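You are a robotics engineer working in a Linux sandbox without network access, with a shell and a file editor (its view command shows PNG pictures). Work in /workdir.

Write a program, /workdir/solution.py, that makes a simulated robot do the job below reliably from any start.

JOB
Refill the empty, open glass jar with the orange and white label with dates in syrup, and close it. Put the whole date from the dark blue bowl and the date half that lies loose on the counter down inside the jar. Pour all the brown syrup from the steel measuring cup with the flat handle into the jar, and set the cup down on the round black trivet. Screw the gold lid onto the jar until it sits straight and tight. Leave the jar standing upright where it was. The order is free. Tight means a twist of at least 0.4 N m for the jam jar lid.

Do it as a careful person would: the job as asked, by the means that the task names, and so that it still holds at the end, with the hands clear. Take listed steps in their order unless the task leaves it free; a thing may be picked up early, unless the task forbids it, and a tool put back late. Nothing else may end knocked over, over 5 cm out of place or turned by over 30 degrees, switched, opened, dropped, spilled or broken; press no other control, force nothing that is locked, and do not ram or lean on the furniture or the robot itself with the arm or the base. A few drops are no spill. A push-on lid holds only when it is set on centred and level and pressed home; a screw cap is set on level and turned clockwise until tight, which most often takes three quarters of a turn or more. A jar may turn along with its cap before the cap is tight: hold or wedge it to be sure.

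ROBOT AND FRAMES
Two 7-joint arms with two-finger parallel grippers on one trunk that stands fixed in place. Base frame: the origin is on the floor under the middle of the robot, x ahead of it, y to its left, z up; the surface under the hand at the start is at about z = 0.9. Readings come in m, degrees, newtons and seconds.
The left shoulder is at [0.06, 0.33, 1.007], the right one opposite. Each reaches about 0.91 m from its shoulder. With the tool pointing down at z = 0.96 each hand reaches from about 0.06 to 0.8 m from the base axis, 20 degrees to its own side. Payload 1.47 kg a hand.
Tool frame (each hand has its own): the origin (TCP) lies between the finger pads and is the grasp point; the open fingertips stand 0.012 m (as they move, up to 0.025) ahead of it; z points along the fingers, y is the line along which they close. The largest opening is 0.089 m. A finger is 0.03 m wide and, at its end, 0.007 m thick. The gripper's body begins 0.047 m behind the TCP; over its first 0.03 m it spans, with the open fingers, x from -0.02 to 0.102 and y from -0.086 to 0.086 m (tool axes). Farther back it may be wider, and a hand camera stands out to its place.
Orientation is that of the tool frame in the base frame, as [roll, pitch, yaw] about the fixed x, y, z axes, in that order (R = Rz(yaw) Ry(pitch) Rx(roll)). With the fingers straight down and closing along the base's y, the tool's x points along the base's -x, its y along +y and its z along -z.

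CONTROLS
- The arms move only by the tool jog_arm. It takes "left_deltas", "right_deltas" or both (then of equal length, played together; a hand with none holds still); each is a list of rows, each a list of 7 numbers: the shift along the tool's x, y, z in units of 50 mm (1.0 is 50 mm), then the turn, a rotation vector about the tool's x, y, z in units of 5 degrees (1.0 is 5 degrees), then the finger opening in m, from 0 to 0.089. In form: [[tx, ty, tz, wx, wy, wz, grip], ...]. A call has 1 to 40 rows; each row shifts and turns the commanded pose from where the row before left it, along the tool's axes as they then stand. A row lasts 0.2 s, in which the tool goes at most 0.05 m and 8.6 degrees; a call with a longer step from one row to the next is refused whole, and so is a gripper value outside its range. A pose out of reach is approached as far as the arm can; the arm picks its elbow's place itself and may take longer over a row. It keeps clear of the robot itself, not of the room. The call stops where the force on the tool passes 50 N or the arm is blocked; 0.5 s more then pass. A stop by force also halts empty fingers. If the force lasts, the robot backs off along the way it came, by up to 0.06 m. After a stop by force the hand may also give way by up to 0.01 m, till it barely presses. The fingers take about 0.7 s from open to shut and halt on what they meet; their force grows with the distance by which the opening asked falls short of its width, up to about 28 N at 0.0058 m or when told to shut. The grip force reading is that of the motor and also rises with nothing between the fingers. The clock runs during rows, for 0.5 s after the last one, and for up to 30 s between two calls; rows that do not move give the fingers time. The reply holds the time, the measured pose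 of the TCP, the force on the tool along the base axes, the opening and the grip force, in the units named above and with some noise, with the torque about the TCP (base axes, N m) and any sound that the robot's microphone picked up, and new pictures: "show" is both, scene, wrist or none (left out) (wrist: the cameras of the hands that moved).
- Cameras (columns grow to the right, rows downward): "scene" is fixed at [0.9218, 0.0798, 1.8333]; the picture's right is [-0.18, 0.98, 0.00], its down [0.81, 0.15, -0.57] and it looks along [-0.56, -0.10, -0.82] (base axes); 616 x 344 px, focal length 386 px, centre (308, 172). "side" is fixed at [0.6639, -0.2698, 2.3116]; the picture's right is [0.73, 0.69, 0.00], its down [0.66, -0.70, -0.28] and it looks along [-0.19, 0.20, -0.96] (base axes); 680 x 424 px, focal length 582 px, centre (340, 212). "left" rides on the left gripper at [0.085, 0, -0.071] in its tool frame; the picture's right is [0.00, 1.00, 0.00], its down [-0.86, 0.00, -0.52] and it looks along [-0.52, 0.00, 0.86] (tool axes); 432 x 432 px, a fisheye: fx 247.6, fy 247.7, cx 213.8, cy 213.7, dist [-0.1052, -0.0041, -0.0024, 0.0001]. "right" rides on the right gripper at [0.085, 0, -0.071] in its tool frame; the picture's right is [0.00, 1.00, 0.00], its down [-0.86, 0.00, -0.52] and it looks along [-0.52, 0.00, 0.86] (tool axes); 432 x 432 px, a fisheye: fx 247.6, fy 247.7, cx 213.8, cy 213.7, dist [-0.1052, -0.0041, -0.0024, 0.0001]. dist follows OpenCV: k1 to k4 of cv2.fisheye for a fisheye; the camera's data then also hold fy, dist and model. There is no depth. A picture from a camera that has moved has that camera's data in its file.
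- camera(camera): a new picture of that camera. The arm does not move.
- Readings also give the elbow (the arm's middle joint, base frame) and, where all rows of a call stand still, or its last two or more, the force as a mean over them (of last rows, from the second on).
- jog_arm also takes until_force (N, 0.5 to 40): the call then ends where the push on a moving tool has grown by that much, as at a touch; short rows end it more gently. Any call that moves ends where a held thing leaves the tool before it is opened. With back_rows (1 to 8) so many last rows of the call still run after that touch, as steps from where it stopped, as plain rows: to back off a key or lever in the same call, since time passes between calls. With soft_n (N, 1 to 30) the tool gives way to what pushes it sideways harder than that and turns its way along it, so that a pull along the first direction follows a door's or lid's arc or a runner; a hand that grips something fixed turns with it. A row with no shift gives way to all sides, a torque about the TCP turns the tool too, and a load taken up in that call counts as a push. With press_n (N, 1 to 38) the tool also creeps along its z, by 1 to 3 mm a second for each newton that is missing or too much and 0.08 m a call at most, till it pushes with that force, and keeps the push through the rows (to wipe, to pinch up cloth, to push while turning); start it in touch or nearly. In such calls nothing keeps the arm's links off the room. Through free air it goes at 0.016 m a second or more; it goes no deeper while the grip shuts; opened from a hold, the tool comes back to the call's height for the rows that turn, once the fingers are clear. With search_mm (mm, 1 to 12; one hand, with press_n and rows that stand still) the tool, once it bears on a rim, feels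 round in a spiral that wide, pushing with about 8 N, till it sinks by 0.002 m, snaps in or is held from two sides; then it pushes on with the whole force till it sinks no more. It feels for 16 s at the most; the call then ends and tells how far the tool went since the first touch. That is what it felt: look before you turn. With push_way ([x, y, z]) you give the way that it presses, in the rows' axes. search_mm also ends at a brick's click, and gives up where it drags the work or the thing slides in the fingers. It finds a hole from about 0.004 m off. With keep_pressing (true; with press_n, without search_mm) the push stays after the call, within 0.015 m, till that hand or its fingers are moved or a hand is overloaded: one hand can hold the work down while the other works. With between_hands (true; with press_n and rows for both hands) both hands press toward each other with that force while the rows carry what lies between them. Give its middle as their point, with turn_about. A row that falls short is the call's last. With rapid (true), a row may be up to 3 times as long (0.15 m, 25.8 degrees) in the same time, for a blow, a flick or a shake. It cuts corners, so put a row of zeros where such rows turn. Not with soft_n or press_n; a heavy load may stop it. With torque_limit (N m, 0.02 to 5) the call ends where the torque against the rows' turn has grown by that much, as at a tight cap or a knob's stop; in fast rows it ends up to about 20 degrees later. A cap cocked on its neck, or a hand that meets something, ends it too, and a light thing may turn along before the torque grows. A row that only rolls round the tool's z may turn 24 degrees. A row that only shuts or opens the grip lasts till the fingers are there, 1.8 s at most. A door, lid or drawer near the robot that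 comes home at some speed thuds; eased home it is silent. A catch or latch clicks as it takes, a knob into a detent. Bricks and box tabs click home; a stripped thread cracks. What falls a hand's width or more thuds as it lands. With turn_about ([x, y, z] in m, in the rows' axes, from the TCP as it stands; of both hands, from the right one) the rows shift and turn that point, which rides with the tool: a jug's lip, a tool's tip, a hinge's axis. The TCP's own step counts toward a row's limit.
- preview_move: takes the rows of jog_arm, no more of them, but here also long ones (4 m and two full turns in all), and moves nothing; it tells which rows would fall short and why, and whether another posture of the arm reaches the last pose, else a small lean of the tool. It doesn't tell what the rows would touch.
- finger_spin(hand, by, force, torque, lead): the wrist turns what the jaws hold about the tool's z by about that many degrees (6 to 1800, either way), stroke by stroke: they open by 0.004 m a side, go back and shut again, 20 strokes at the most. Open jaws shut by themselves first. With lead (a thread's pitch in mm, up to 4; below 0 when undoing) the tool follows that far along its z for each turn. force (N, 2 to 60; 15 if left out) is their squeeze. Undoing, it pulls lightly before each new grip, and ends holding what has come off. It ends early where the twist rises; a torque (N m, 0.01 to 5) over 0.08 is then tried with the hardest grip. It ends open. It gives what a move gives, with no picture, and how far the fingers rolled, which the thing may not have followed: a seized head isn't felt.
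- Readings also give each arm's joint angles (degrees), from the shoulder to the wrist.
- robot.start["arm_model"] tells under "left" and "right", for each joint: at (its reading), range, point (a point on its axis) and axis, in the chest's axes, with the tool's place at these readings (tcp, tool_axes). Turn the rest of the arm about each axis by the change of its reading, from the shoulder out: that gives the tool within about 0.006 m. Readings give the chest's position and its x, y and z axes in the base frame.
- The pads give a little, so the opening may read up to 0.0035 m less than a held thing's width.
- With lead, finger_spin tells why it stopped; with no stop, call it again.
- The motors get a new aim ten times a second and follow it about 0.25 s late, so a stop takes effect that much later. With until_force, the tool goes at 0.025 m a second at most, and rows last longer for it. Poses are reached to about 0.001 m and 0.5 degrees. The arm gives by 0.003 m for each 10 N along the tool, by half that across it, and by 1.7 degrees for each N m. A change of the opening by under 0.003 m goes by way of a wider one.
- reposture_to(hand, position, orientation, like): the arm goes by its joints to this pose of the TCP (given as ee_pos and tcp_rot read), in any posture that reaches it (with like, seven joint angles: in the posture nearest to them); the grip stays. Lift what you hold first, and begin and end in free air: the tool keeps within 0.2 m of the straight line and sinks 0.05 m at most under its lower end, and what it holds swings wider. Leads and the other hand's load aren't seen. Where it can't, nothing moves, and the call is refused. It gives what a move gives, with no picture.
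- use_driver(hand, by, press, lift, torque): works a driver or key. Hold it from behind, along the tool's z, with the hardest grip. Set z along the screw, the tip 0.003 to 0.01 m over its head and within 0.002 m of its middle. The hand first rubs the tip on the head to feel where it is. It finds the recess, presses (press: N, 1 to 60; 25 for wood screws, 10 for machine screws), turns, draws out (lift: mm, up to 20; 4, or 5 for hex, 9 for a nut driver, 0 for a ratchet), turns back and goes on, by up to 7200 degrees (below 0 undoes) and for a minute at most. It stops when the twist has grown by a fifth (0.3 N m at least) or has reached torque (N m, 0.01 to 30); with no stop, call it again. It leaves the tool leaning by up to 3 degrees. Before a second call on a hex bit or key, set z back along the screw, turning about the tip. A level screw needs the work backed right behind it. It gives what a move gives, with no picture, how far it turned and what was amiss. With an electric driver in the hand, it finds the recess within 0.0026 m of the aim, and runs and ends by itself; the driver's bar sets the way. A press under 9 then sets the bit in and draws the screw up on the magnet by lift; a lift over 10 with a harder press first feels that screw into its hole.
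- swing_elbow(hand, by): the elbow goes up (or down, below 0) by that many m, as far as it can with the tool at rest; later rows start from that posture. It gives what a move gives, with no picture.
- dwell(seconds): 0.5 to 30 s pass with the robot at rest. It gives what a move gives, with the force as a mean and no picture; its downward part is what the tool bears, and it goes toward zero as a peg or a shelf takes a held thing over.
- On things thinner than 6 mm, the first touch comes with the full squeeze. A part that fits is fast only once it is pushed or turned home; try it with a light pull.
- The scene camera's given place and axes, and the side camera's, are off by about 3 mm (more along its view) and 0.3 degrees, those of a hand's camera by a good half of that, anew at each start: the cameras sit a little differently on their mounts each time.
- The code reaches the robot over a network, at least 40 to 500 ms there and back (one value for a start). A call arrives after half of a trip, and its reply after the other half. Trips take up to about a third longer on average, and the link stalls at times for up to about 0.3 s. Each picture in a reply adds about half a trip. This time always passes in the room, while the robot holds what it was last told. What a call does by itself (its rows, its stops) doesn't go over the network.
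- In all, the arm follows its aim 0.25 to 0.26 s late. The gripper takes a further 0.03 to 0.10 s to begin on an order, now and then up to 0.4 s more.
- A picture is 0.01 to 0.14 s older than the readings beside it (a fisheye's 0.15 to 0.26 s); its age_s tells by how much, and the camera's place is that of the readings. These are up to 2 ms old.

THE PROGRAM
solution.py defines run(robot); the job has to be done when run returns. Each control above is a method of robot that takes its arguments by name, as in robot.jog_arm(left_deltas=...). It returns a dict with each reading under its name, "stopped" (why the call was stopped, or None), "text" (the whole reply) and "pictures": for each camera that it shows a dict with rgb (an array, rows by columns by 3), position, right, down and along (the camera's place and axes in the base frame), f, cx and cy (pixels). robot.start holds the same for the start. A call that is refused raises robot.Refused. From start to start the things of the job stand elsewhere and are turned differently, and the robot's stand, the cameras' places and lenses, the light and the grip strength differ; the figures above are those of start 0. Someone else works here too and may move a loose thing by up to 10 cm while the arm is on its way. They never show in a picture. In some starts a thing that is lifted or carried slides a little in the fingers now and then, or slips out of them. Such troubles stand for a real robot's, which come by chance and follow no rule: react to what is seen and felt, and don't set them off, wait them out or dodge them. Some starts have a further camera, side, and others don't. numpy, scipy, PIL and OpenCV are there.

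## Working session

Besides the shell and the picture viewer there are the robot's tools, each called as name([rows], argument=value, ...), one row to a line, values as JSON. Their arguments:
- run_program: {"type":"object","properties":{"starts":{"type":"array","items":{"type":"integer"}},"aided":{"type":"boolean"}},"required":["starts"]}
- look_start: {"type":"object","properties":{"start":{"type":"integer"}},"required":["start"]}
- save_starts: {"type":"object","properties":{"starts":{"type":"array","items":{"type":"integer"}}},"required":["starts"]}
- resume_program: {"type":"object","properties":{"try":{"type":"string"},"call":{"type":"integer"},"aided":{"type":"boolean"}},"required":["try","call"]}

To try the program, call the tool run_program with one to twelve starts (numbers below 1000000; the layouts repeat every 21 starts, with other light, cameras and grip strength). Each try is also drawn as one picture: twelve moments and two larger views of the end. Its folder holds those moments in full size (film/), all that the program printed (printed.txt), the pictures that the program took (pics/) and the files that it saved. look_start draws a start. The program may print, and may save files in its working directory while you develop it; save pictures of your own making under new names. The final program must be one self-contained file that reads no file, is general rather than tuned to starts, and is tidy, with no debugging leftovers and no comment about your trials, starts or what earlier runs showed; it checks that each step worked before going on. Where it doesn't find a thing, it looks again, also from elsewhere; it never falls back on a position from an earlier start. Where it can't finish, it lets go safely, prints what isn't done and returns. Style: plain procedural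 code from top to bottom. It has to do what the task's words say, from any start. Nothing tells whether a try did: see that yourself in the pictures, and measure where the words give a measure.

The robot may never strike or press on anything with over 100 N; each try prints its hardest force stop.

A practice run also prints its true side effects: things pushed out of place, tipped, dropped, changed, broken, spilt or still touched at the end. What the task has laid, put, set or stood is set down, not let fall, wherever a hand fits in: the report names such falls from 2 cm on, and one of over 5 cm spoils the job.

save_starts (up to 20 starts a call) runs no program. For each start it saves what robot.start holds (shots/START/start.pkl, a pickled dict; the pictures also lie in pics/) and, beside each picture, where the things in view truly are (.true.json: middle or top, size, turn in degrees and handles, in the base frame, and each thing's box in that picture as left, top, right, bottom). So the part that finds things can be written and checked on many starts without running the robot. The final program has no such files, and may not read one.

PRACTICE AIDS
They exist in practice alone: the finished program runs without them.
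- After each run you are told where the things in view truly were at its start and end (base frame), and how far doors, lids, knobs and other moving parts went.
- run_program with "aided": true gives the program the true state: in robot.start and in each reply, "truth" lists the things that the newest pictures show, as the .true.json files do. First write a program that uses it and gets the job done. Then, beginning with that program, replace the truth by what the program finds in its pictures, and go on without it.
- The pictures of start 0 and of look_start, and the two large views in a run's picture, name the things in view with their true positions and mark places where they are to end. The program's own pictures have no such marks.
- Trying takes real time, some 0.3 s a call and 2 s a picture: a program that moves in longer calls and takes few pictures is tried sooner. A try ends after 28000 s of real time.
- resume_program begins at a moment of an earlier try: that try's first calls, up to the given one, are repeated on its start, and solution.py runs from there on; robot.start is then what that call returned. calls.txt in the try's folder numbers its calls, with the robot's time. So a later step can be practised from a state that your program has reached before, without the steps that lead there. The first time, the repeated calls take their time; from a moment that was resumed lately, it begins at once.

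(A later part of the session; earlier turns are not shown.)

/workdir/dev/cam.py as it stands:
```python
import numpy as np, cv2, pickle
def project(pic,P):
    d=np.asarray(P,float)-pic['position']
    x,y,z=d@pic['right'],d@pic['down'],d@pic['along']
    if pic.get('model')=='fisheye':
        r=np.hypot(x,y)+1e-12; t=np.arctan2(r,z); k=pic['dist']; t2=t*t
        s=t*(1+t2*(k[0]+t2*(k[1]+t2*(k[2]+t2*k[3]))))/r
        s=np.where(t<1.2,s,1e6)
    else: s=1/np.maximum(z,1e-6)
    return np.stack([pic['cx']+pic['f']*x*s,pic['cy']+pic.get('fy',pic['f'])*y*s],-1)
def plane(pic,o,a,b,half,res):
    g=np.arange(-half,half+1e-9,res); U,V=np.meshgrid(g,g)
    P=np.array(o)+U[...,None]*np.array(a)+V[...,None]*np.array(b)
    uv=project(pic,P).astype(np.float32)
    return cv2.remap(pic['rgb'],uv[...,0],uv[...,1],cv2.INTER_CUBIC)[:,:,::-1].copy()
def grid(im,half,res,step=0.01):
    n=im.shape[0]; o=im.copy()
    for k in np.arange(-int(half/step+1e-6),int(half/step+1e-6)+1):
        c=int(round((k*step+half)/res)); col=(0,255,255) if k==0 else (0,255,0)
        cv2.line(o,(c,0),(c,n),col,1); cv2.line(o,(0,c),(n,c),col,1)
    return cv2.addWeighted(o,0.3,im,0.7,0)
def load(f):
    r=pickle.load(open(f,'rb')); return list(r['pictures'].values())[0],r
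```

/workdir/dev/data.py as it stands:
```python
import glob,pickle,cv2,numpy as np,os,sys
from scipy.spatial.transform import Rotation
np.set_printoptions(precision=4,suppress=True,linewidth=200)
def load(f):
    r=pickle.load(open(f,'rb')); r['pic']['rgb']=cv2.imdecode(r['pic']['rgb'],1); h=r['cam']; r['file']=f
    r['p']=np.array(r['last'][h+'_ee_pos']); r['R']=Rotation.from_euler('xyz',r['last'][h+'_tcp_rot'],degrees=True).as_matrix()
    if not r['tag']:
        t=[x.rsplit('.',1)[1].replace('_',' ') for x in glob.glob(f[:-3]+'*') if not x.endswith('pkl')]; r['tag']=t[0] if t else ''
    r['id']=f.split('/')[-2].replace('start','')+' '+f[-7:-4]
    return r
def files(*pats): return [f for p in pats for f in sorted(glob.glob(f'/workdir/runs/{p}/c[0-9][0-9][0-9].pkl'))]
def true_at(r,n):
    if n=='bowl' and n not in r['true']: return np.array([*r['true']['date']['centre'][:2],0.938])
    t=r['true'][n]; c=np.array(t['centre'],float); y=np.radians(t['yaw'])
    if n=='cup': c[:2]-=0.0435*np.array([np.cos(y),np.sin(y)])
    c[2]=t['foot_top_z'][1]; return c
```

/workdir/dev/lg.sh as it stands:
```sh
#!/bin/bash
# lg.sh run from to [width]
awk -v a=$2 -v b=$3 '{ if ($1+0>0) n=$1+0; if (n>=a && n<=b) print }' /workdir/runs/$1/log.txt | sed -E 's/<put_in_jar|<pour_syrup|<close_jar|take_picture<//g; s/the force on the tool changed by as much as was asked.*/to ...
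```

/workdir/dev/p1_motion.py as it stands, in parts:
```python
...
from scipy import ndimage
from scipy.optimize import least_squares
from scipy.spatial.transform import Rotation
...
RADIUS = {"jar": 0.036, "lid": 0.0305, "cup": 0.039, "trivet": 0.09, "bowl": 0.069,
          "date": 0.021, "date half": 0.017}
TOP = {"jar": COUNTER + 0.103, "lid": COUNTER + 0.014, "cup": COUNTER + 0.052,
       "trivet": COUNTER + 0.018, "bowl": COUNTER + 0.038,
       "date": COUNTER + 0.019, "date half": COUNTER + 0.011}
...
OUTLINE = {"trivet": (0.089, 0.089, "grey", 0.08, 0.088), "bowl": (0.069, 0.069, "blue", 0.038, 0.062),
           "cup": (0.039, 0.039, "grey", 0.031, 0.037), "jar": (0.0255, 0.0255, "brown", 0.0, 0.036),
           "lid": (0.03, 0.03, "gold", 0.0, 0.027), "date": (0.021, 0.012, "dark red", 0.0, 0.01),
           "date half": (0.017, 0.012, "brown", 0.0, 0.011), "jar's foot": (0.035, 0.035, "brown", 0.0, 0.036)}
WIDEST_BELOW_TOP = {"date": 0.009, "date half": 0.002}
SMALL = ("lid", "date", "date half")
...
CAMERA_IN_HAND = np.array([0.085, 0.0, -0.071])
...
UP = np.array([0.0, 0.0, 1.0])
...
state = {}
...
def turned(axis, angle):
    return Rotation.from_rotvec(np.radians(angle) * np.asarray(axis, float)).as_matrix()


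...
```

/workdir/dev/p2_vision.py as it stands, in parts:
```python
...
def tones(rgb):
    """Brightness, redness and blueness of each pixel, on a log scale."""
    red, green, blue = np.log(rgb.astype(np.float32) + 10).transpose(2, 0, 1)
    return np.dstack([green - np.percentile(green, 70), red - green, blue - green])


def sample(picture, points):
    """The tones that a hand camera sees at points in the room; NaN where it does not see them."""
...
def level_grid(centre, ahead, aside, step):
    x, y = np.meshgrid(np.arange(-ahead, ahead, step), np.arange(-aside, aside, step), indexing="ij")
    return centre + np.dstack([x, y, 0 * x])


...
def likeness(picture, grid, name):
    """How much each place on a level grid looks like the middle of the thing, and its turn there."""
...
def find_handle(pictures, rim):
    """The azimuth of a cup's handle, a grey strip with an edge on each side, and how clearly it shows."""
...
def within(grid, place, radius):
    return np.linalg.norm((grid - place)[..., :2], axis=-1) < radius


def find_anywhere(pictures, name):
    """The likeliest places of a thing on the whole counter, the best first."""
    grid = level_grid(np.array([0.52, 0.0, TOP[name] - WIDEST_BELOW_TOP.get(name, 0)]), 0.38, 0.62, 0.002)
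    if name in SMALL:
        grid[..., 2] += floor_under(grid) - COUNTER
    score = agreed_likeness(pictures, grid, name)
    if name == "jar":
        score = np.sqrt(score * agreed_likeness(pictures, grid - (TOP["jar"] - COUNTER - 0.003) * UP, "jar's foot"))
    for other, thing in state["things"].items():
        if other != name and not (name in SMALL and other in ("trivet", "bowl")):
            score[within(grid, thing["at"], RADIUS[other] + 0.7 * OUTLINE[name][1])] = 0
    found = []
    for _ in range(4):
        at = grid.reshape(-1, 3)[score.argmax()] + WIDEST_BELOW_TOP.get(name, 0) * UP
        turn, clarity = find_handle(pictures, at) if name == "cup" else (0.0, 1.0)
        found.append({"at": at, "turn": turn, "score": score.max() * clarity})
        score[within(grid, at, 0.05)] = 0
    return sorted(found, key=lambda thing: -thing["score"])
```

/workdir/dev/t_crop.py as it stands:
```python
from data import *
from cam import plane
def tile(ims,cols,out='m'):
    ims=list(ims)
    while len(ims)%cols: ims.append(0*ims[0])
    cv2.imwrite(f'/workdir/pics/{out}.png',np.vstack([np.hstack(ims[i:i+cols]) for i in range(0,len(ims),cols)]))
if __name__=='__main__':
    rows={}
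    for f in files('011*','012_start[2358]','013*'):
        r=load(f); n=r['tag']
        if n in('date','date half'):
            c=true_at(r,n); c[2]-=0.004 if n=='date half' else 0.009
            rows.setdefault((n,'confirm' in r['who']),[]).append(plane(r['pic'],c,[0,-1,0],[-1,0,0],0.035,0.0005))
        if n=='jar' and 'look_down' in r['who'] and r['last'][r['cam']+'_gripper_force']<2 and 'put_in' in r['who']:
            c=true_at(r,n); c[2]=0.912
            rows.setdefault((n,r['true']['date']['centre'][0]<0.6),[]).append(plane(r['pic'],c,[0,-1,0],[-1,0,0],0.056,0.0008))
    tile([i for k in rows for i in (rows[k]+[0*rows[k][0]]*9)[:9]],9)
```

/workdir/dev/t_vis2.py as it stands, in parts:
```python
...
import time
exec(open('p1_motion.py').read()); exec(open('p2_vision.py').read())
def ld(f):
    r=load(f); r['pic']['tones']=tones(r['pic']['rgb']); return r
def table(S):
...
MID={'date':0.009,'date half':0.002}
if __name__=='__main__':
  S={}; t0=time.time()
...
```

```bash
cd /workdir/dev; cat > t_ring.py <<'E'
from t_vis2 import *
from t_crop import tile,plane
rows={}
for f in files('012_start[235]','013_start[146]','014_start23','014_start1030'):
    r=ld(f); n=r['tag']
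    if n in('jar','lid','cup') and 'look_down' in r['who']:
        key=(n,'hi' if true_at(r,n)[2]>TOP[n]+0.01 else ('held' if r['last'][r['cam']+'_finger_gap']<0.065 and r['last'][r['cam']+'_finger_gap']>0.05 else ''))
        d=rows.setdefault(key,{}); d.setdefault(f.split('/')[-2],plane(r['pic'],true_at(r,n),[0,-1,0],[-1,0,0],0.045,0.0006))
print(list(rows))
tile([i for k in rows for i in (list(rows[k].values())+[0*list(rows[k].values())[0]]*8)[:8]],8)
E
python3 t_ring.py
```

```text
[('lid', ''), ('jar', ''), ('cup', ''), ('cup', 'hi'), ('jar', 'held'), ('lid', 'hi')]
```

View /workdir/pics/m.png

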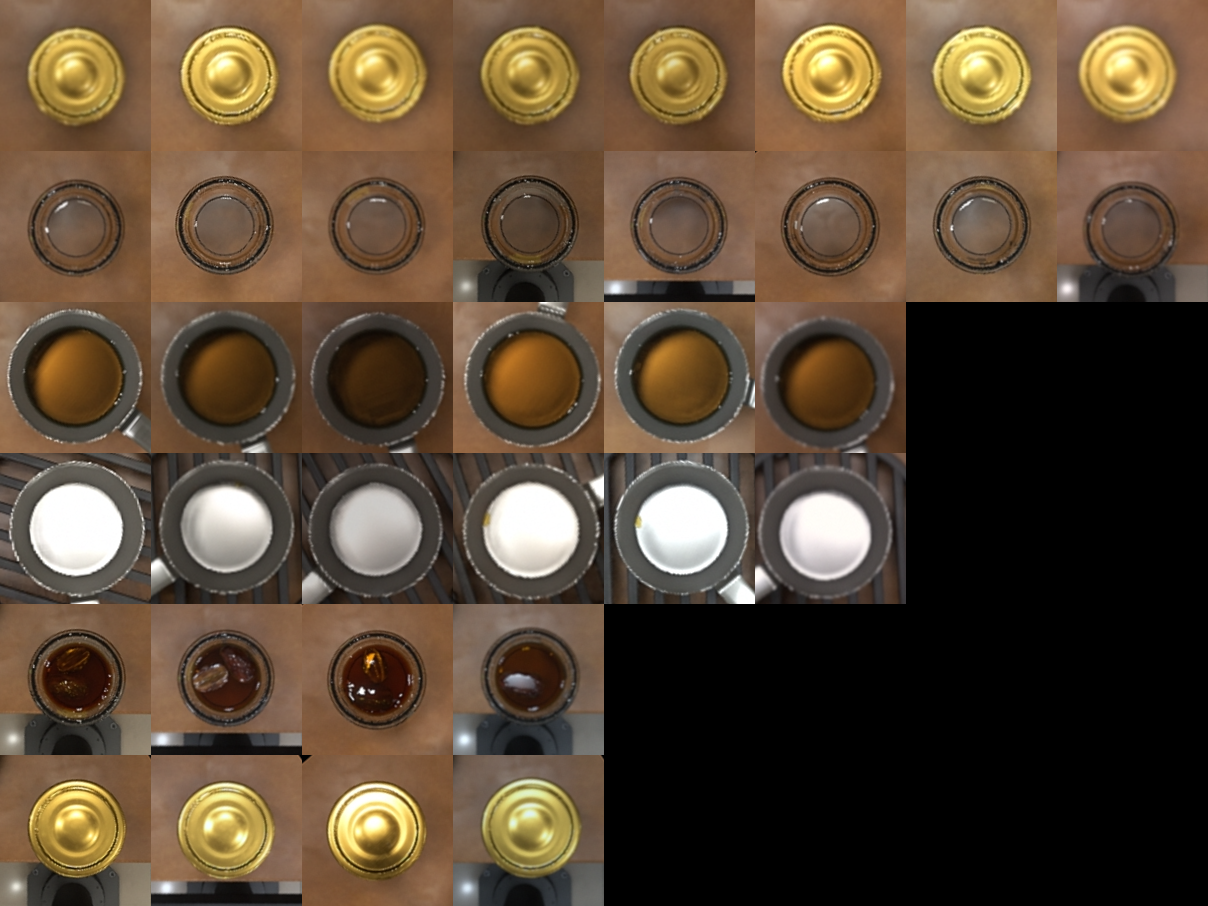

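```bash
cd /workdir/dev; sed -i 's/from scipy.optimize import least_squares/from scipy.optimize import minimize/' p1_motion.py; cat >> p2_vision.py <<'E'


def ring_sharpness(picture, centre, axes, radii, angles=np.arange(0, 360, 3)):
    """How well the edges in a picture line up with circles round a centre."""
    way = np.exp(1j * np.radians(angles))[:, None, None] * radii[:, None]
    seen = sample(picture, centre + way.real * axes[:, 0] + way.imag * axes[:, 1])
    slope = np.nan_to_num(np.diff(seen, axis=1))
    slope /= np.sqrt(1 + (slope ** 2).sum(2, keepdims=True) / 0.08 ** 2)
    return (slope.mean(0) ** 2).sum()


def climb(score, size):
    """The small changes, of about the given sizes, at which a score is highest."""
    simplex = np.vstack([0 * size, np.diag(size)])
    return minimize(lambda change: -score(change), 0 * size, method="Nelder-Mead",
                    options={"initial_simplex": simplex, "xatol": 2e-5, "maxfev": 50 * len(size)}).x


def find_near(picture, name, distance):
    """Where a thing is, at most so far from where it was thought to be; None if it is not there."""
    thing = state["things"][name]
    below = WIDEST_BELOW_TOP.get(name, 0) * UP
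    size = distance + RADIUS[name] + 0.014
    grid = level_grid(thing["at"] - below, size, size, 0.001)
    score, turns = likeness(picture, grid, name)
    score = np.nan_to_num(score) * within(grid, thing["at"], distance) * free_for(grid, name)
    best = np.unravel_index(score.argmax(), score.shape)
    at, turn = grid[best] + below, float(turns[best])
    if name in ("jar", "lid", "cup"):
        radii = OUTLINE[name][0] + np.arange(-0.004, 0.005, 0.0004)
        shift = climb(lambda move: ring_sharpness(picture, at + [*move, 0], np.eye(3), radii), np.full(2, 0.0007))
        at = at + [*shift, 0]
    if name == "cup":
        turn = find_handle([picture], at)[0]
    return {"at": at, "turn": turn, "score": score[best]}
E
python3 - <<'E'
s=open('p2_vision.py').read()
s=s.replace('''    for other, thing in state["things"].items():
        if other != name and not (name in SMALL and other in ("trivet", "bowl")):
            score[within(grid, thing["at"], RADIUS[other] + 0.7 * OUTLINE[name][1])] = 0
''','''    score *= free_for(grid, name)
''')
s=s.replace('''def find_anywhere(''','''def free_for(grid, name):
    """The places where no other known thing stands in the way of this one."""
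    carriers = ("trivet", "bowl") if name in SMALL else {"cup": ("trivet",), "bowl": SMALL}.get(name, ())
    free = np.ones(grid.shape[:-1], bool)
    for other, thing in state["things"].items():
        if other != name and other not in carriers and name != "trivet":
            free &= ~within(grid, thing["at"], RADIUS[other] + 0.7 * OUTLINE[name][1])
    return free


def find_anywhere(''')
open('p2_vision.py','w').write(s)
E
cat > t_near.py <<'E'
from t_vis2 import *
S={}
for f in files(*sys.argv[1:]):
    r=ld(f); n=r['tag']
    if not n or (n=='jar' and (true_at(r,'lid')[2]>1.0 and true_at(r,'lid')[2]<1.02 or r['true']['jar']['tilt']>5)): continue
    c=true_at(r,n); state['things']={n:dict(at=c+[0.0033,-0.0021,0],turn=0)}; t=find_near(r['pic'],n,0.02)
    e=r['R'].T@(t['at']-c)*1000; da=(t['turn']-r['true'][n]['yaw']+(180 if n=='cup' else 90))%(360 if n=='cup' else 180)-(180 if n=='cup' else 90)
    S.setdefault((f.split('/')[-2],r['cam']),[]).append((n,'look_down' in r['who'],e[:2],da,t['score'],r['id']))
T={}
for k,v in S.items():
    b=[x[2] for x in v if x[0]=='lid' and x[1]][:2]
    if len(b)<2: continue
    b=np.mean(b,0)
    for n,down,e,da,sc,i in v: T.setdefault((n,down),[]).append((*(e-b),da,sc,i))
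for k in sorted(T):
    a=np.array([x[:4] for x in T[k]]); w=np.linalg.norm(a[:,:2],axis=1).argmax()
    print(k,len(a),'mean',a[:,:2].mean(0).round(2),'sd',a[:,:2].std(0).round(2),'worst',a[w,:2].round(1),T[k][w][4],'turn',np.abs(a[:,2]).max().round() if k[0] in('cup','date','date half') else '','score',a[:,3].min().round(2))
E
python3 t_near.py '011*' '012*' '013*' '014*'
```

```text
('cup', False) 15 mean [-0.75 -0.22] sd [1.57 0.77] worst [ 3.7 -0.7] 014_5012 156 turn 67.0 score 0.45
('cup', True) 30 mean [-1.18 -0.19] sd [0.99 0.77] worst [-3.7  0.6] 012_6 121 turn 1.0 score 0.55
('date', False) 23 mean [ 0.41 -0.31] sd [2.89 0.77] worst [8.7 0.8] 014_3011 128 turn 8.0 score 0.4
('date', True) 25 mean [-0.59  0.4 ] sd [0.98 1.26] worst [-2.6  2.8] 014_4045 128 turn 7.0 score 0.38
('date half', False) 24 mean [0.48 0.27] sd [2.32 0.81] worst [-5.3  0.7] 011_0 036 turn 10.0 score 0.27
('date half', True) 25 mean [-0.11  0.19] sd [1.02 0.75] worst [-2.4  0.5] 013_6 034 turn 20.0 score 0.29
('jar', False) 47 mean [7.24 0.38] sd [8.87 1.2 ] worst [20.1 -2.9] 013_4 075 turn  score 0.41
('jar', True) 94 mean [-0.09  0.08] sd [1.06 0.92] worst [5.4 1.3] 011_0 119 turn  score 0.58
('lid', False) 20 mean [1.09 0.17] sd [2.27 0.7 ] worst [5.2 0.2] 014_5012 191 turn  score 0.54
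('lid', True) 106 mean [0.03 0.  ] sd [0.7  0.66] worst [ 1.7 -0.7] 012_3 121 turn  score 0.36
('trivet', False) 10 mean [ 0.98 -0.22] sd [0.71 0.57] worst [ 1.9 -0. ] 013_1 112 turn  score 0.43
```

```bash
cd /workdir/dev; cat >> t_near.py <<'E'
if os.environ.get('V'):
  for k,v in S.items():
    print(k,' '.join(f"{x[0][:3]}{x[5][-3:]}({x[2][0]:.1f},{x[2][1]:.1f})" for x in v if x[1] and x[0] in('lid','jar')))
E
V=1 python3 t_near.py '011*' '013*' '014_start23' | tail -12; grep -m6 '#' ../runs/013_start1/log.txt;  python3 - <<'E'
from data import *
for f in files('013_start1')[4:14]:
    r=load(f); print(r['id'],r['cam'],r['true']['lid']['centre'],r['p'],r['last'][r['cam']+'_tcp_rot'],r['R'].T@(r['pic']['position']-r['p']),r['R'].T@r['pic']['along'],r['pic'].get('age_s'))
E
```

```text
('011_start0', 'right') lid016(4.6,-0.5) lid019(3.7,1.4) jar043(4.8,1.1) jar052(4.6,1.3) jar066(4.8,1.1) jar077(4.4,1.1) jar080(4.5,1.1) jar119(9.6,1.7) lid122(3.8,1.2)
('011_start0', 'left') lid024(-0.2,-3.0) lid027(0.8,-1.7)
('013_start1', 'right') lid016(0.3,0.3) lid019(0.4,1.7) jar071(0.5,1.4) jar081(0.6,1.8) jar084(0.6,1.8)
('013_start1', 'left') lid024(1.0,-0.9) lid027(1.2,0.2) jar042(1.7,-0.6) jar052(1.7,-0.8) lid125(1.4,-0.3) jar136(1.1,-0.2) lid146(0.9,-0.0)
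('013_start4', 'right') lid016(-0.8,-0.5) lid019(0.7,-0.0) jar073(0.3,-0.1) jar082(0.2,-0.3) jar085(0.2,-0.3)
('013_start4', 'left') lid024(-0.3,0.1) lid027(0.6,-0.8) jar044(-1.3,-3.1) jar055(-1.5,-3.1) lid128(-0.2,-0.6) jar140(0.1,-0.7) lid151(-0.5,-0.2)
('013_start6', 'right') lid016(1.5,-0.4) lid019(0.2,-2.0) jar048(-0.0,-0.3) jar060(0.1,-0.3) jar077(0.2,-0.3) jar088(0.1,-0.1) jar091(0.1,-0.1) lid130(0.1,-1.6) jar143(4.7,1.0) lid154(0.7,-0.5)
('013_start6', 'left') lid025(-0.8,2.6) lid028(-3.1,2.1)
('013_start7', 'right') lid016(-2.5,-2.1) lid019(-0.1,-2.0) jar046(-1.7,-2.5) jar055(-1.7,-2.5) jar070(-1.5,-2.4) jar079(-1.6,-2.5) jar082(-1.6,-2.6)
('013_start7', 'left') lid024(-1.9,-0.9) lid027(-1.0,-3.5) lid123(-0.2,-3.1) jar135(-6.0,-2.4) lid146(-2.6,-1.7)
('014_start23', 'right') lid016(-0.1,0.0) lid019(0.1,0.5) jar079(0.6,0.7) jar090(0.5,0.6) jar141(0.5,0.6) jar151(0.6,0.7) jar154(0.6,0.7) lid193(0.2,0.3) lid225(0.3,-0.3)
('014_start23', 'left') lid024(1.6,-0.4) lid027(1.7,0.4)
      # date [0.743, -0.108, 0.916] -90.0 0
      # jar [0.328, -0.02, 0.951] -32.0 0
      # date half [0.489, -0.144, 0.906] 143.0 0
      # cup [0.418, -0.363, 0.926] -158.0 0
      # trivet [0.43, 0.148, 0.909] 3.0 0
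      # lid [0.39, -0.15, 0.907] -90.0 0
013_1 016 right [0.39, -0.15, 0.907] [ 0.337  -0.0838  1.0751] [179.9, 0.1, -51.3] [ 0.0854 -0.0008 -0.0712] [-0.5165 -0.0012  0.8563] 0.181
013_1 019 right [0.39, -0.15, 0.907] [ 0.4167 -0.2301  1.075 ] [-179.9, -0.1, 108.4] [ 0.085   0.001  -0.0712] [-0.5175  0.0005  0.8558] 0.196
013_1 024 left [0.39, -0.15, 0.907] [ 0.4503 -0.0902  1.0751] [179.8, -0.1, -135.5] [ 0.0849 -0.001  -0.0707] [-0.518  -0.0014  0.8553] 0.213
013_1 027 left [0.39, -0.15, 0.907] [ 0.3132 -0.185   1.0746] [179.9, -0.1, 24.4] [ 0.0858  0.0009 -0.0706] [-0.5166  0.0002  0.8562] 0.239
013_1 030 left [0.39, -0.15, 0.907] [ 0.4208 -0.0931  1.0746] [179.8, 0.0, -36.7] [ 0.0864 -0.0003 -0.0706] [-0.5174 -0.0004  0.8558] 0.221
013_1 033 left [0.39, -0.15, 0.907] [ 0.4891 -0.1446  0.9594] [180.0, 0.0, -36.8] [ 0.0859 -0.0001 -0.0706] [-0.5158 -0.0002  0.8567] 0.227
013_1 042 left [0.39, -0.15, 0.907] [0.2761 0.0478 1.0746] [-179.9, 0.0, -52.7] [ 0.0861 -0.0003 -0.0707] [-0.5166 -0.0008  0.8562] 0.241
013_1 045 left [0.39, -0.15, 0.907] [ 0.3282 -0.02    1.0748] [-179.9, 0.0, -52.7] [ 0.0861 -0.0003 -0.0706] [-0.5166 -0.0008  0.8562] 0.217
013_1 052 left [0.39, -0.15, 0.907] [0.2762 0.0475 1.0753] [-179.9, 0.0, -52.7] [ 0.0861 -0.0005 -0.0707] [-0.5164 -0.0008  0.8563] 0.222
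013_1 057 right [0.39, -0.15, 0.907] [ 0.7458 -0.1773  1.0748] [160.8, -14.7, 72.2] [ 0.0858  0.0009 -0.0709] [-0.5176  0.0014  0.8555] 0.177
```

```bash
cd /workdir/dev; python3 - <<'E'
from data import *
for run in ('011_start0','013_start1','013_start7','014_start23'):
  rs=[load(f) for f in files(run)]
  for h in ('left','right'):
    v=[r for r in rs if r['cam']==h]
    A=np.vstack([np.hstack([np.eye(3),r['R']]) for r in v]); b=np.concatenate([r['pic']['position']-r['p'] for r in v])
    x=np.linalg.lstsq(A,b,rcond=None)[0]; print(run,h,len(v),(x*1000).round(2),'res',((A@x-b).reshape(-1,3).std(0)*1000).round(2))
E
./lg.sh 013_start1 40 53 120
```

```text
011_start0 left 7 [  0.92  -0.4   -0.11  84.99   0.12 -70.83] res [0.08 0.1  0.13]
011_start0 right 32 [  0.91   0.2    0.47  85.02   0.01 -70.67] res [0.14 0.17 0.14]
013_start1 left 17 [  0.82  -0.49  -2.18  85.2    0.06 -72.82] res [0.15 0.12 0.14]
013_start1 right 26 [  0.96   0.2    0.46  85.07   0.07 -70.71] res [0.14 0.13 0.15]
013_start7 left 12 [  0.12   0.73  -0.56  85.02  -0.1  -71.26] res [0.14 0.2  0.21]
013_start7 right 31 [ -0.45   0.5    0.35  85.02  -0.04 -70.68] res [0.15 0.15 0.19]
014_start23 left 14 [  0.61  -0.65  -0.36  85.1    0.01 -70.93] res [0.13 0.18 0.17]
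014_start23 right 45 [  0.81  -0.02   0.37  85.06  -0.01 -70.67] res [0.13 0.14 0.17]
40 swing<travel<camera_over<look_down l t62.4 p[0.2763 0.0477 1.0747] r[-179.9 -0.1 -52.2] F[1 -1 0] T[-0.01 0.02 -0.02]
41 camera_over<look_down l t63.4 p[0.2761 0.0478 1.0746] r[-179.9 0.0 -52.7] F[-1 0 -1] T[0.01 0.00 -0.01] g0.0237 5.2 q
42 camera left look_down 
      # date half [0.276, 0.048, 1.055] 127.0 0
43 move<move_exactly l t65.2 p[0.3286 -0.0192 1.0751] r[-179.9 0.0 -52.7] F[0 -1 0] T[0.00 -0.01 0.04] g0.0237 5.9 q[49 
44 move<move_exactly l t66.4 p[0.3282 -0.0200 1.0748] r[-179.9 0.0 -52.7] F[1 0 -0] T[0.02 -0.02 -0.01] g0.0237 5.4 q[50
45 camera left confirm_unmoved 
      # date half [0.328, -0.019, 1.055] 127.0 0
46 move<move_exactly l t68.4 p[0.3275 -0.0202 1.0421] r[-179.9 0.0 -52.7] F[1 1 0] T[-0.02 0.02 0.02] g0.0237 5.6 q[49 -
47 feel_down l t70.6 p[0.3276 -0.0208 1.0298] r[-179.9 0.0 -52.7] F[1 0 -0] T[0.04 0.02 -0.02] g0.0237 5.7 q[49 -7 3 114
48 set_grip l t72.0 p[0.3276 -0.0209 1.0298] r[-179.9 0.0 -52.7] F[0 1 0] T[-0.02 -0.03 -0.02] g0.0293 0.1 q[49 -7 3 114
49 rise l t73.4 p[0.3271 -0.0211 1.0746] r[-179.9 0.0 -52.7] F[0 -0 0] T[0.01 0.00 0.00] g0.0293 0.1 q[49 -7 4 107 0 80 
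50 swing<travel<camera_over<look_down l t74.7 p[0.2763 0.0473 1.0753] r[-179.9 -0.1 -52.7] F[-0 -1 0] T[-0.01 0.01 -0.01
51 camera_over<look_down l t75.7 p[0.2762 0.0475 1.0753] r[-179.9 0.0 -52.7] F[1 -1 -1] T[0.01 0.02 0.01] g0.0293 0.0 q[
52 camera left look_down 
      # date half [0.333, -0.029, 0.91] 122.0 0
53 swing<travel<park l t77.8 p[0.3028 0.2742 1.2056] r[177.5 4.8 19.7] F[-0 -0 -0] T[-0.03 0.02 0.01] g0.0293 0.0 q[6 -3
```

```bash
cd /workdir/dev; python3 - <<'E'
s=open('t_vis2.py').read()
s=s.replace("r['pic']['tones']=tones(r['pic']['rgb']); return r","r['pic']['tones']=tones(r['pic']['rgb']); r['pic']['position']=r['p']+r['R']@CAMERA_IN_HAND; return r")
open('t_vis2.py','w').write(s)
s=open('p2_vision.py').read()
s=s.replace('''        radii = OUTLINE[name][0] + np.arange(-0.004, 0.005, 0.0004)
''','''        radii = OUTLINE[name][0] + np.arange(-0.004, 0.005, 0.0004)
        if name == "jar":
            at = max(level_grid(at, 0.007, 0.007, 0.0008).reshape(-1, 3),
                     key=lambda place: ring_sharpness(picture, place, np.eye(3), radii, np.arange(0, 360, 8)))
''')
open('p2_vision.py','w').write(s)
E
V=1 python3 t_near.py '011*' '013*' '014*'; cat > t_ring2.py <<'E'
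from t_vis2 import *
from t_crop import tile,plane
rows={}
for f in files('011*','012_start[235]','013_start[1467]','014*'):
    r=ld(f); n=r['tag']
    if n in('jar',) and 'confirm' in r['who']:
        key=r['who'].split('<')[2]
        d=rows.setdefault(key,{}); d.setdefault(f.split('/')[-2],cv2.resize(r['pic']['rgb'][...,::-1],(216,216),interpolation=cv2.INTER_AREA))
print(list(rows))
tile([i for k in rows for i in (list(rows[k].values())[-6:]+[0*list(rows[k].values())[0]]*8)[:6]],6)
E
python3 t_ring2.py
```

```text
('cup', False) 11 mean [-0.65 -0.25] sd [1.67 0.79] worst [ 3.3 -0.9] 014_5012 156 turn 67.0 score 0.45
('cup', True) 22 mean [-1.04  0.  ] sd [0.61 0.53] worst [-2.1  0.2] 013_6 127 turn 1.0 score 0.54
('date', False) 15 mean [ 0.49 -0.44] sd [3.47 0.67] worst [8.3 0.2] 014_3011 128 turn 8.0 score 0.4
('date', True) 17 mean [-0.54  0.35] sd [0.73 1.3 ] worst [-1.9  2.6] 014_4045 128 turn 7.0 score 0.39
('date half', False) 16 mean [ 0.28 -0.06] sd [2.41 0.66] worst [-4.1  0.5] 011_0 036 turn 10.0 score 0.27
('date half', True) 17 mean [-0.36 -0.17] sd [1.18 0.82] worst [-2.9 -0.7] 013_6 034 turn 20.0 score 0.29
('jar', False) 30 mean [4.8  0.08] sd [7.63 0.36] worst [18.3  0.4] 014_5012 079 turn  score 0.41
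('jar', True) 59 mean [-0.09  0.22] sd [0.22 0.2 ] worst [-0.9  0.3] 013_1 136 turn  score 0.62
('lid', False) 16 mean [1.06 0.14] sd [2.36 0.74] worst [ 5.3 -0.6] 014_5012 191 turn  score 0.54
('lid', True) 70 mean [-0.01  0.04] sd [0.4  0.42] worst [-0.6  1.4] 014_1030 246 turn  score 0.36
('trivet', False) 10 mean [ 0.95 -0.02] sd [0.83 0.4 ] worst [2.2 0.2] 014_5012 178 turn  score 0.42
('011_start0', 'right') lid016(3.9,0.1) lid019(4.0,0.7) jar043(3.7,0.6) jar052(3.8,0.5) jar066(3.8,0.9) jar077(3.6,0.6) jar080(3.7,0.6) jar119(4.2,0.9) lid122(4.3,0.6)
('011_start0', 'left') lid024(0.2,-2.2) lid027(-0.2,-2.4)
('013_start1', 'right') lid016(-0.0,1.2) lid019(0.4,0.7) jar071(-0.2,0.9) jar081(-0.2,1.1) jar084(-0.2,1.1)
('013_start1', 'left') lid024(1.1,0.1) lid027(0.5,-0.6) jar042(0.6,-0.4) jar052(0.6,-0.3) lid125(0.3,-0.1) jar136(-0.1,-0.0) lid146(-0.1,0.4)
('013_start4', 'right') lid016(-0.7,0.1) lid019(0.4,-0.4) jar073(-0.5,0.1) jar082(-0.3,0.4) jar085(-0.2,0.3)
('013_start4', 'left') lid024(0.4,0.2) lid027(-0.0,-0.5) jar044(0.1,0.0) jar055(0.1,-0.0) lid128(-0.2,0.0) jar140(0.0,-0.1) lid151(-0.6,0.7)
('013_start6', 'right') lid016(1.0,-1.3) lid019(1.0,-1.4) jar048(0.7,-0.8) jar060(1.0,-0.8) jar077(0.8,-1.1) jar088(0.9,-1.1) jar091(0.9,-1.2) lid130(0.9,-1.6) jar143(0.6,-0.9) lid154(1.2,-1.2)
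('013_start6', 'left') lid025(-1.9,2.4) lid028(-1.9,2.1)
('013_start7', 'right') lid016(-2.0,-2.0) lid019(-0.8,-2.1) jar046(-1.5,-1.9) jar055(-1.5,-2.0) jar070(-1.5,-1.8) jar079(-1.3,-1.9) jar082(-1.4,-1.8)
('013_start7', 'left') lid024(-1.1,-1.3) lid027(-1.4,-2.9) lid123(-0.9,-2.6) jar135(-1.8,-1.6) lid146(-1.8,-1.4)
('014_start1030', 'right') lid016(-1.8,-2.4) lid019(-1.2,-3.2) jar136(-1.8,-2.4) jar145(-1.5,-2.6) jar148(-1.5,-2.6)
('014_start1030', 'left') lid024(2.1,-0.7) lid027(1.6,-1.3) lid190(1.1,-1.1) lid224(2.0,-0.9) jar236(1.7,-0.3) lid246(1.3,0.4)
('014_start2047', 'right') lid016(-1.0,0.2) lid019(-0.6,-0.4) jar153(-0.8,0.2) lid192(-0.4,-0.5) lid224(0.2,-0.8) jar236(-0.7,0.3) lid247(-0.3,0.2)
('014_start2047', 'left') lid025(2.5,0.4) lid028(1.7,-0.1) jar081(2.1,0.3) jar092(1.9,0.4)
('014_start23', 'right') lid016(-0.8,0.2) lid019(0.4,-0.3) jar079(-0.1,0.3) jar090(-0.3,0.4) jar141(-0.3,0.4) jar151(-0.2,0.4) jar154(-0.2,0.4) lid193(-0.2,-0.5) lid225(-0.5,-0.6)
('014_start23', 'left') lid024(1.6,0.5) lid027(1.3,-0.4)
('014_start3011', 'right') lid016(-1.5,0.6) lid019(-1.2,0.4) jar079(-1.2,0.6) jar089(-1.3,0.6) jar139(-1.2,0.3) jar150(-1.5,0.8) jar153(-1.4,0.7) lid193(-1.0,0.2) lid225(-1.0,0.8) jar237(-1.4,0.5) lid248(-0.9,0.5)
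('014_start3011', 'left') lid024(2.5,-1.1) lid027(2.0,-1.5)
('014_start4045', 'right') lid016(-2.0,-1.7) lid019(-0.6,-1.6) jar150(-1.1,-1.4) lid189(-2.1,-1.3) lid221(-0.8,-1.5) jar233(-1.0,-1.3) lid244(-1.1,-1.9)
('014_start4045', 'left') lid024(3.2,-0.3) lid027(3.4,-2.0) jar078(3.1,-1.4) jar089(3.1,-1.3)
('014_start5012', 'right') lid016(-2.4,-1.4) lid019(-1.6,-1.3) jar077(-1.7,-1.1) jar086(-1.9,-1.4) jar135(-1.9,-1.0) jar146(-1.8,-1.2) jar149(-1.7,-1.2) lid188(-1.7,-1.3) lid219(-2.4,-0.6) jar230(-1.7,-1.2) lid240(-1.8,-1.2)
('014_start5012', 'left') lid024(0.8,0.5) lid027(0.4,-0.7)
['put_in_jar', 'hold_jar', 'pour_syrup']
```

View /workdir/pics/m.png

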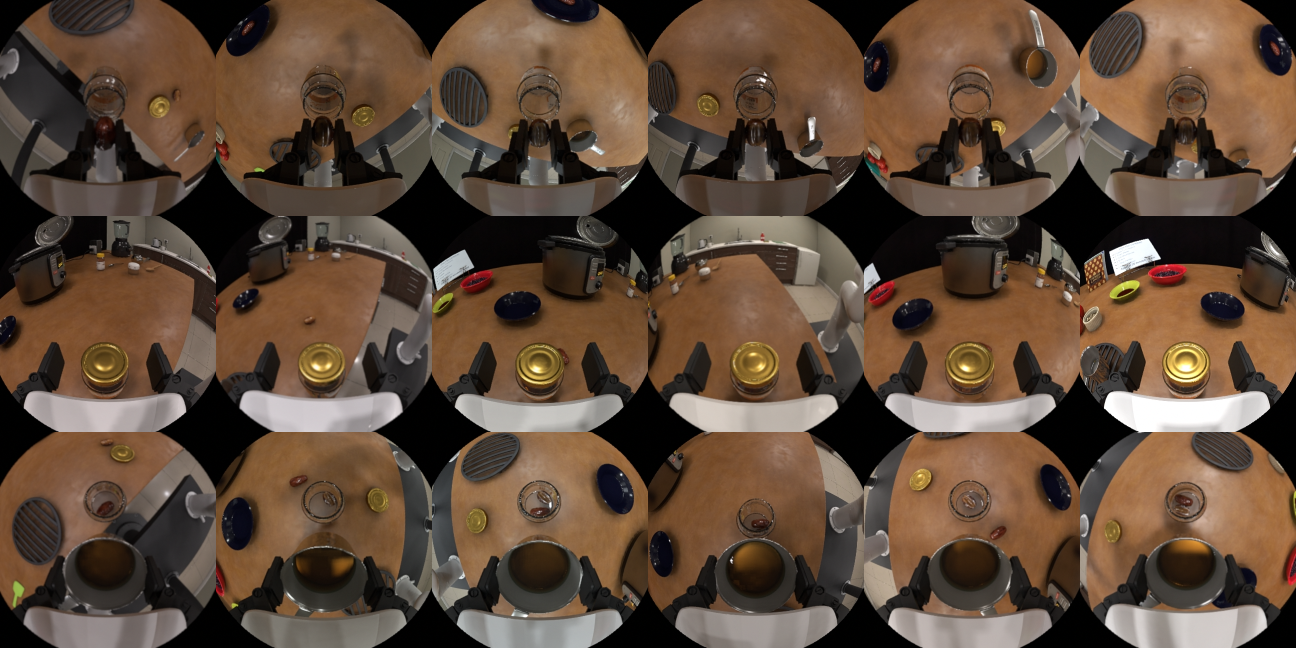

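```bash
cd /workdir/dev; cat > t_held.py <<'E'
from t_vis2 import *
from t_crop import tile,plane
rows={}
for f in files('011*','012*','013*','014*'):
    r=ld(f)
    if 'measure_held_lid' in r['who']:
        c=r['R'].T@(np.array(r['true']['lid']['centre'])-r['p']); print(r['id'],(c*1000).round(1),r['true']['lid']['tilt'])
        rows.setdefault('raw',[]).append(r['pic']['rgb'][190:390,114:314,::-1])
        rows.setdefault('lid',[]).append(plane(r['pic'],r['p']+r['R']@[0,0,0.009],r['R'][:,1],-r['R'][:,0],0.0398,0.0004))
    if 'measure_held_cup<pour' in r['who'] and len(rows.get('cup',[]))<6 and r['id'][:-4] not in rows.setdefault('_',[]):
        rows['_'].append(r['id'][:-4]); rows.setdefault('cup',[]).append(cv2.resize(r['pic']['rgb'][180:432,88:340,::-1],(200,200)))
tile([i for k in ('raw','lid','cup') for i in rows[k][:6]],6)
E
python3 t_held.py
```

```text
011_0 145 [ 0.5  0.2 11. ] 3
012_3 141 [-0.  -0.2 17. ] 0
012_4 148 [ 0.6 -0.3 17. ] 0
012_7 143 [ 1.3  0.  16.5] 0
013_1 137 [-0.1 -0.1 15. ] 0
013_4 141 [ 0.1  0.1 14.4] 0
013_6 144 [ 1.1 -0.4 15.2] 0
013_7 136 [ 0.6  0.1 15.3] 0
014_1030 237 [ 1.  -0.2 14.6] 1
014_2047 237 [-0.2 -0.3 15.1] 0
014_3011 238 [ 0.3  0.1 15. ] 0
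014_4045 234 [ 0.6 -0.3 12.2] 1
014_5012 231 [-0.2  0.5 15.1] 0
```

View /workdir/pics/m.png

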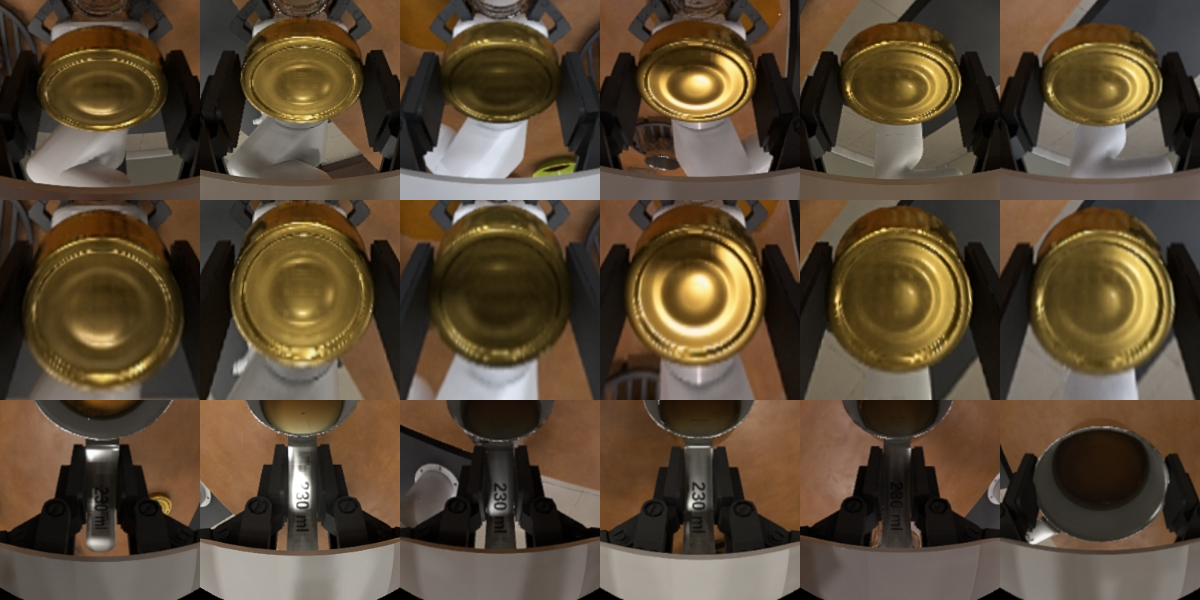

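```bash
cd /workdir/dev; cat > t_held2.py <<'E'
from t_vis2 import *
import matplotlib; matplotlib.use('Agg'); import matplotlib.pyplot as plt
from t_crop import tile,plane
def mount(run,h):
    e=[]
    for f in files(run):
        r=ld(f)
        if r['cam']==h and r['tag']=='lid':
            c=true_at(r,'lid'); state['things']={'lid':dict(at=c,turn=0)}; e.append(r['R'].T@(c-find_near(r['pic'],'lid',0.01)['at']))
            if len(e)==2: return np.mean(e,0)
if __name__=='__main__':
  fig,ax=plt.subplots(2,3,figsize=(13,6)); ims=[]
  for f in files('011*','012*','013*','014*'):
    r=ld(f); run=f.split('/')[-2]
    for k,(n,tag) in enumerate((('lid','measure_held_lid'),('cup','measure_held_cup<take'))):
      if tag in r['who'] and (n=='lid' or run>'013'):
        r['pic']['position']+=r['R']@mount(run,r['cam']); c=true_at(r,n); R0=OUTLINE[n][0]
        radii=R0+np.arange(-0.007,0.004,0.0003)
        P=lambda ch:(c+r['R']@[ch[0],ch[1],0],turned(r['R'][:,1],ch[2]*2000))
        ch=climb(lambda ch:ring_sharpness(r['pic'],*P(ch),radii),np.full(3,0.001)); cc,A=P(ch)
        way=np.exp(1j*np.radians(np.arange(0,360,3)))[:,None,None]*radii[:,None]
        seen=sample(r['pic'],cc+way.real*A[:,0]+way.imag*A[:,1]); print(r['id'],n,(ch*[1000,1000,2000]).round(1),r['true'][n]['tilt'])
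        for i in range(3): ax[k,i].plot(radii*1000,np.nanmean(seen,0)[:,i])
        if n=='cup': ims.append(plane(r['pic'],cc,A@r['R'][:,1],A@np.cross(r['R'][:,1],UP),0.05,0.0005))
  plt.tight_layout(); plt.savefig('/workdir/pics/p.png',dpi=77); tile(ims,5)
  a=cv2.imread('/workdir/pics/p.png'); b=cv2.imread('/workdir/pics/m.png'); cv2.imwrite('/workdir/pics/m.png',np.vstack([a,b[:,:a.shape[1]]]))
E
python3 t_held2.py
```

```text
Traceback (most recent call last):
  File "/workdir/dev/t_held2.py", line 2, in <module>
    import matplotlib; matplotlib.use('Agg'); import matplotlib.pyplot as plt
    ^^^^^^^^^^^^^^^^^
ModuleNotFoundError: No module named 'matplotlib'
```

View /workdir/pics/m.png

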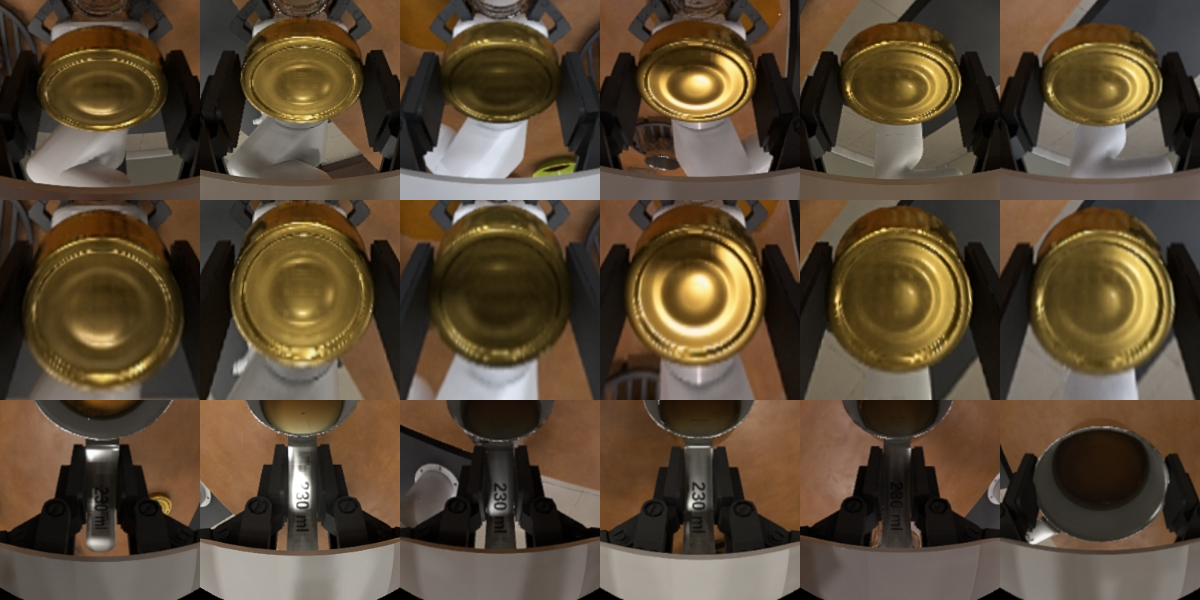

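```bash
cd /workdir/dev; python3 - <<'E'
s=open('t_held2.py').read()
s=s.replace("import matplotlib; matplotlib.use('Agg'); import matplotlib.pyplot as plt\n","").replace("fig,ax=plt.subplots(2,3,figsize=(13,6)); ims=[]","ims=[[],[]]")
s=s[:s.index("        for i in range(3): ax")]+'''        im=plane(r['pic'],cc,A@r['R'][:,1],A@np.cross(r['R'][:,1],UP),R0*1.25,R0*1.25/100)[:200,:200]
        for a in range(0,360,15): cv2.circle(im,(int(round(100+80*np.cos(np.radians(a)))),int(round(100+80*np.sin(np.radians(a))))),0,(255,0,255),1)
        ims[k].append(im)
  tile(ims[0][-12:]+ims[1][:6],6)
'''
open('t_held2.py','w').write(s)
E
python3 t_held2.py
```

```text
011_0 145 lid [ 0.4  0.3 -0.1] 3
012_3 141 lid [-0.3  0.3 -0.3] 0
012_4 148 lid [1.6 0.5 0.6] 0
012_7 143 lid [1.2 0.  0.4] 0
013_1 094 cup [ 0.9 -0.6  0.9] 0
013_1 137 lid [ 0.1  0.3 -1.7] 0
013_4 096 cup [-0.1 -1.2  4.7] 0
013_4 141 lid [ 0.2  0.8 -1.2] 0
013_6 102 cup [-3.5  1.2  1.2] 0
013_6 144 lid [ 2.   0.  -7.1] 0
013_7 092 cup [-0.7  0.5  0.7] 0
013_7 136 lid [ 3.8  1.  -2.1] 0
014_1030 159 cup [ 1.5 -1.1 -3.3] 0
014_1030 237 lid [-1.8  2.2  1.6] 1
014_2047 164 cup [ 1.1 -0.2 -1.5] 0
014_2047 237 lid [-0.7 -0.2 -0.5] 0
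014_23 165 cup [-0.5 -0.1  0.8] 0
014_3011 164 cup [1.6 0.7 0.1] 0
014_3011 238 lid [-0.2  0.3  3.9] 0
014_4045 161 cup [0.6 0.7 1.1] 0
014_4045 234 lid [0.7 0.4 1. ] 1
014_5012 160 cup [ 1.2 -0.1 -1.1] 0
014_5012 231 lid [ 2.3 -0.7  3.3] 0
```

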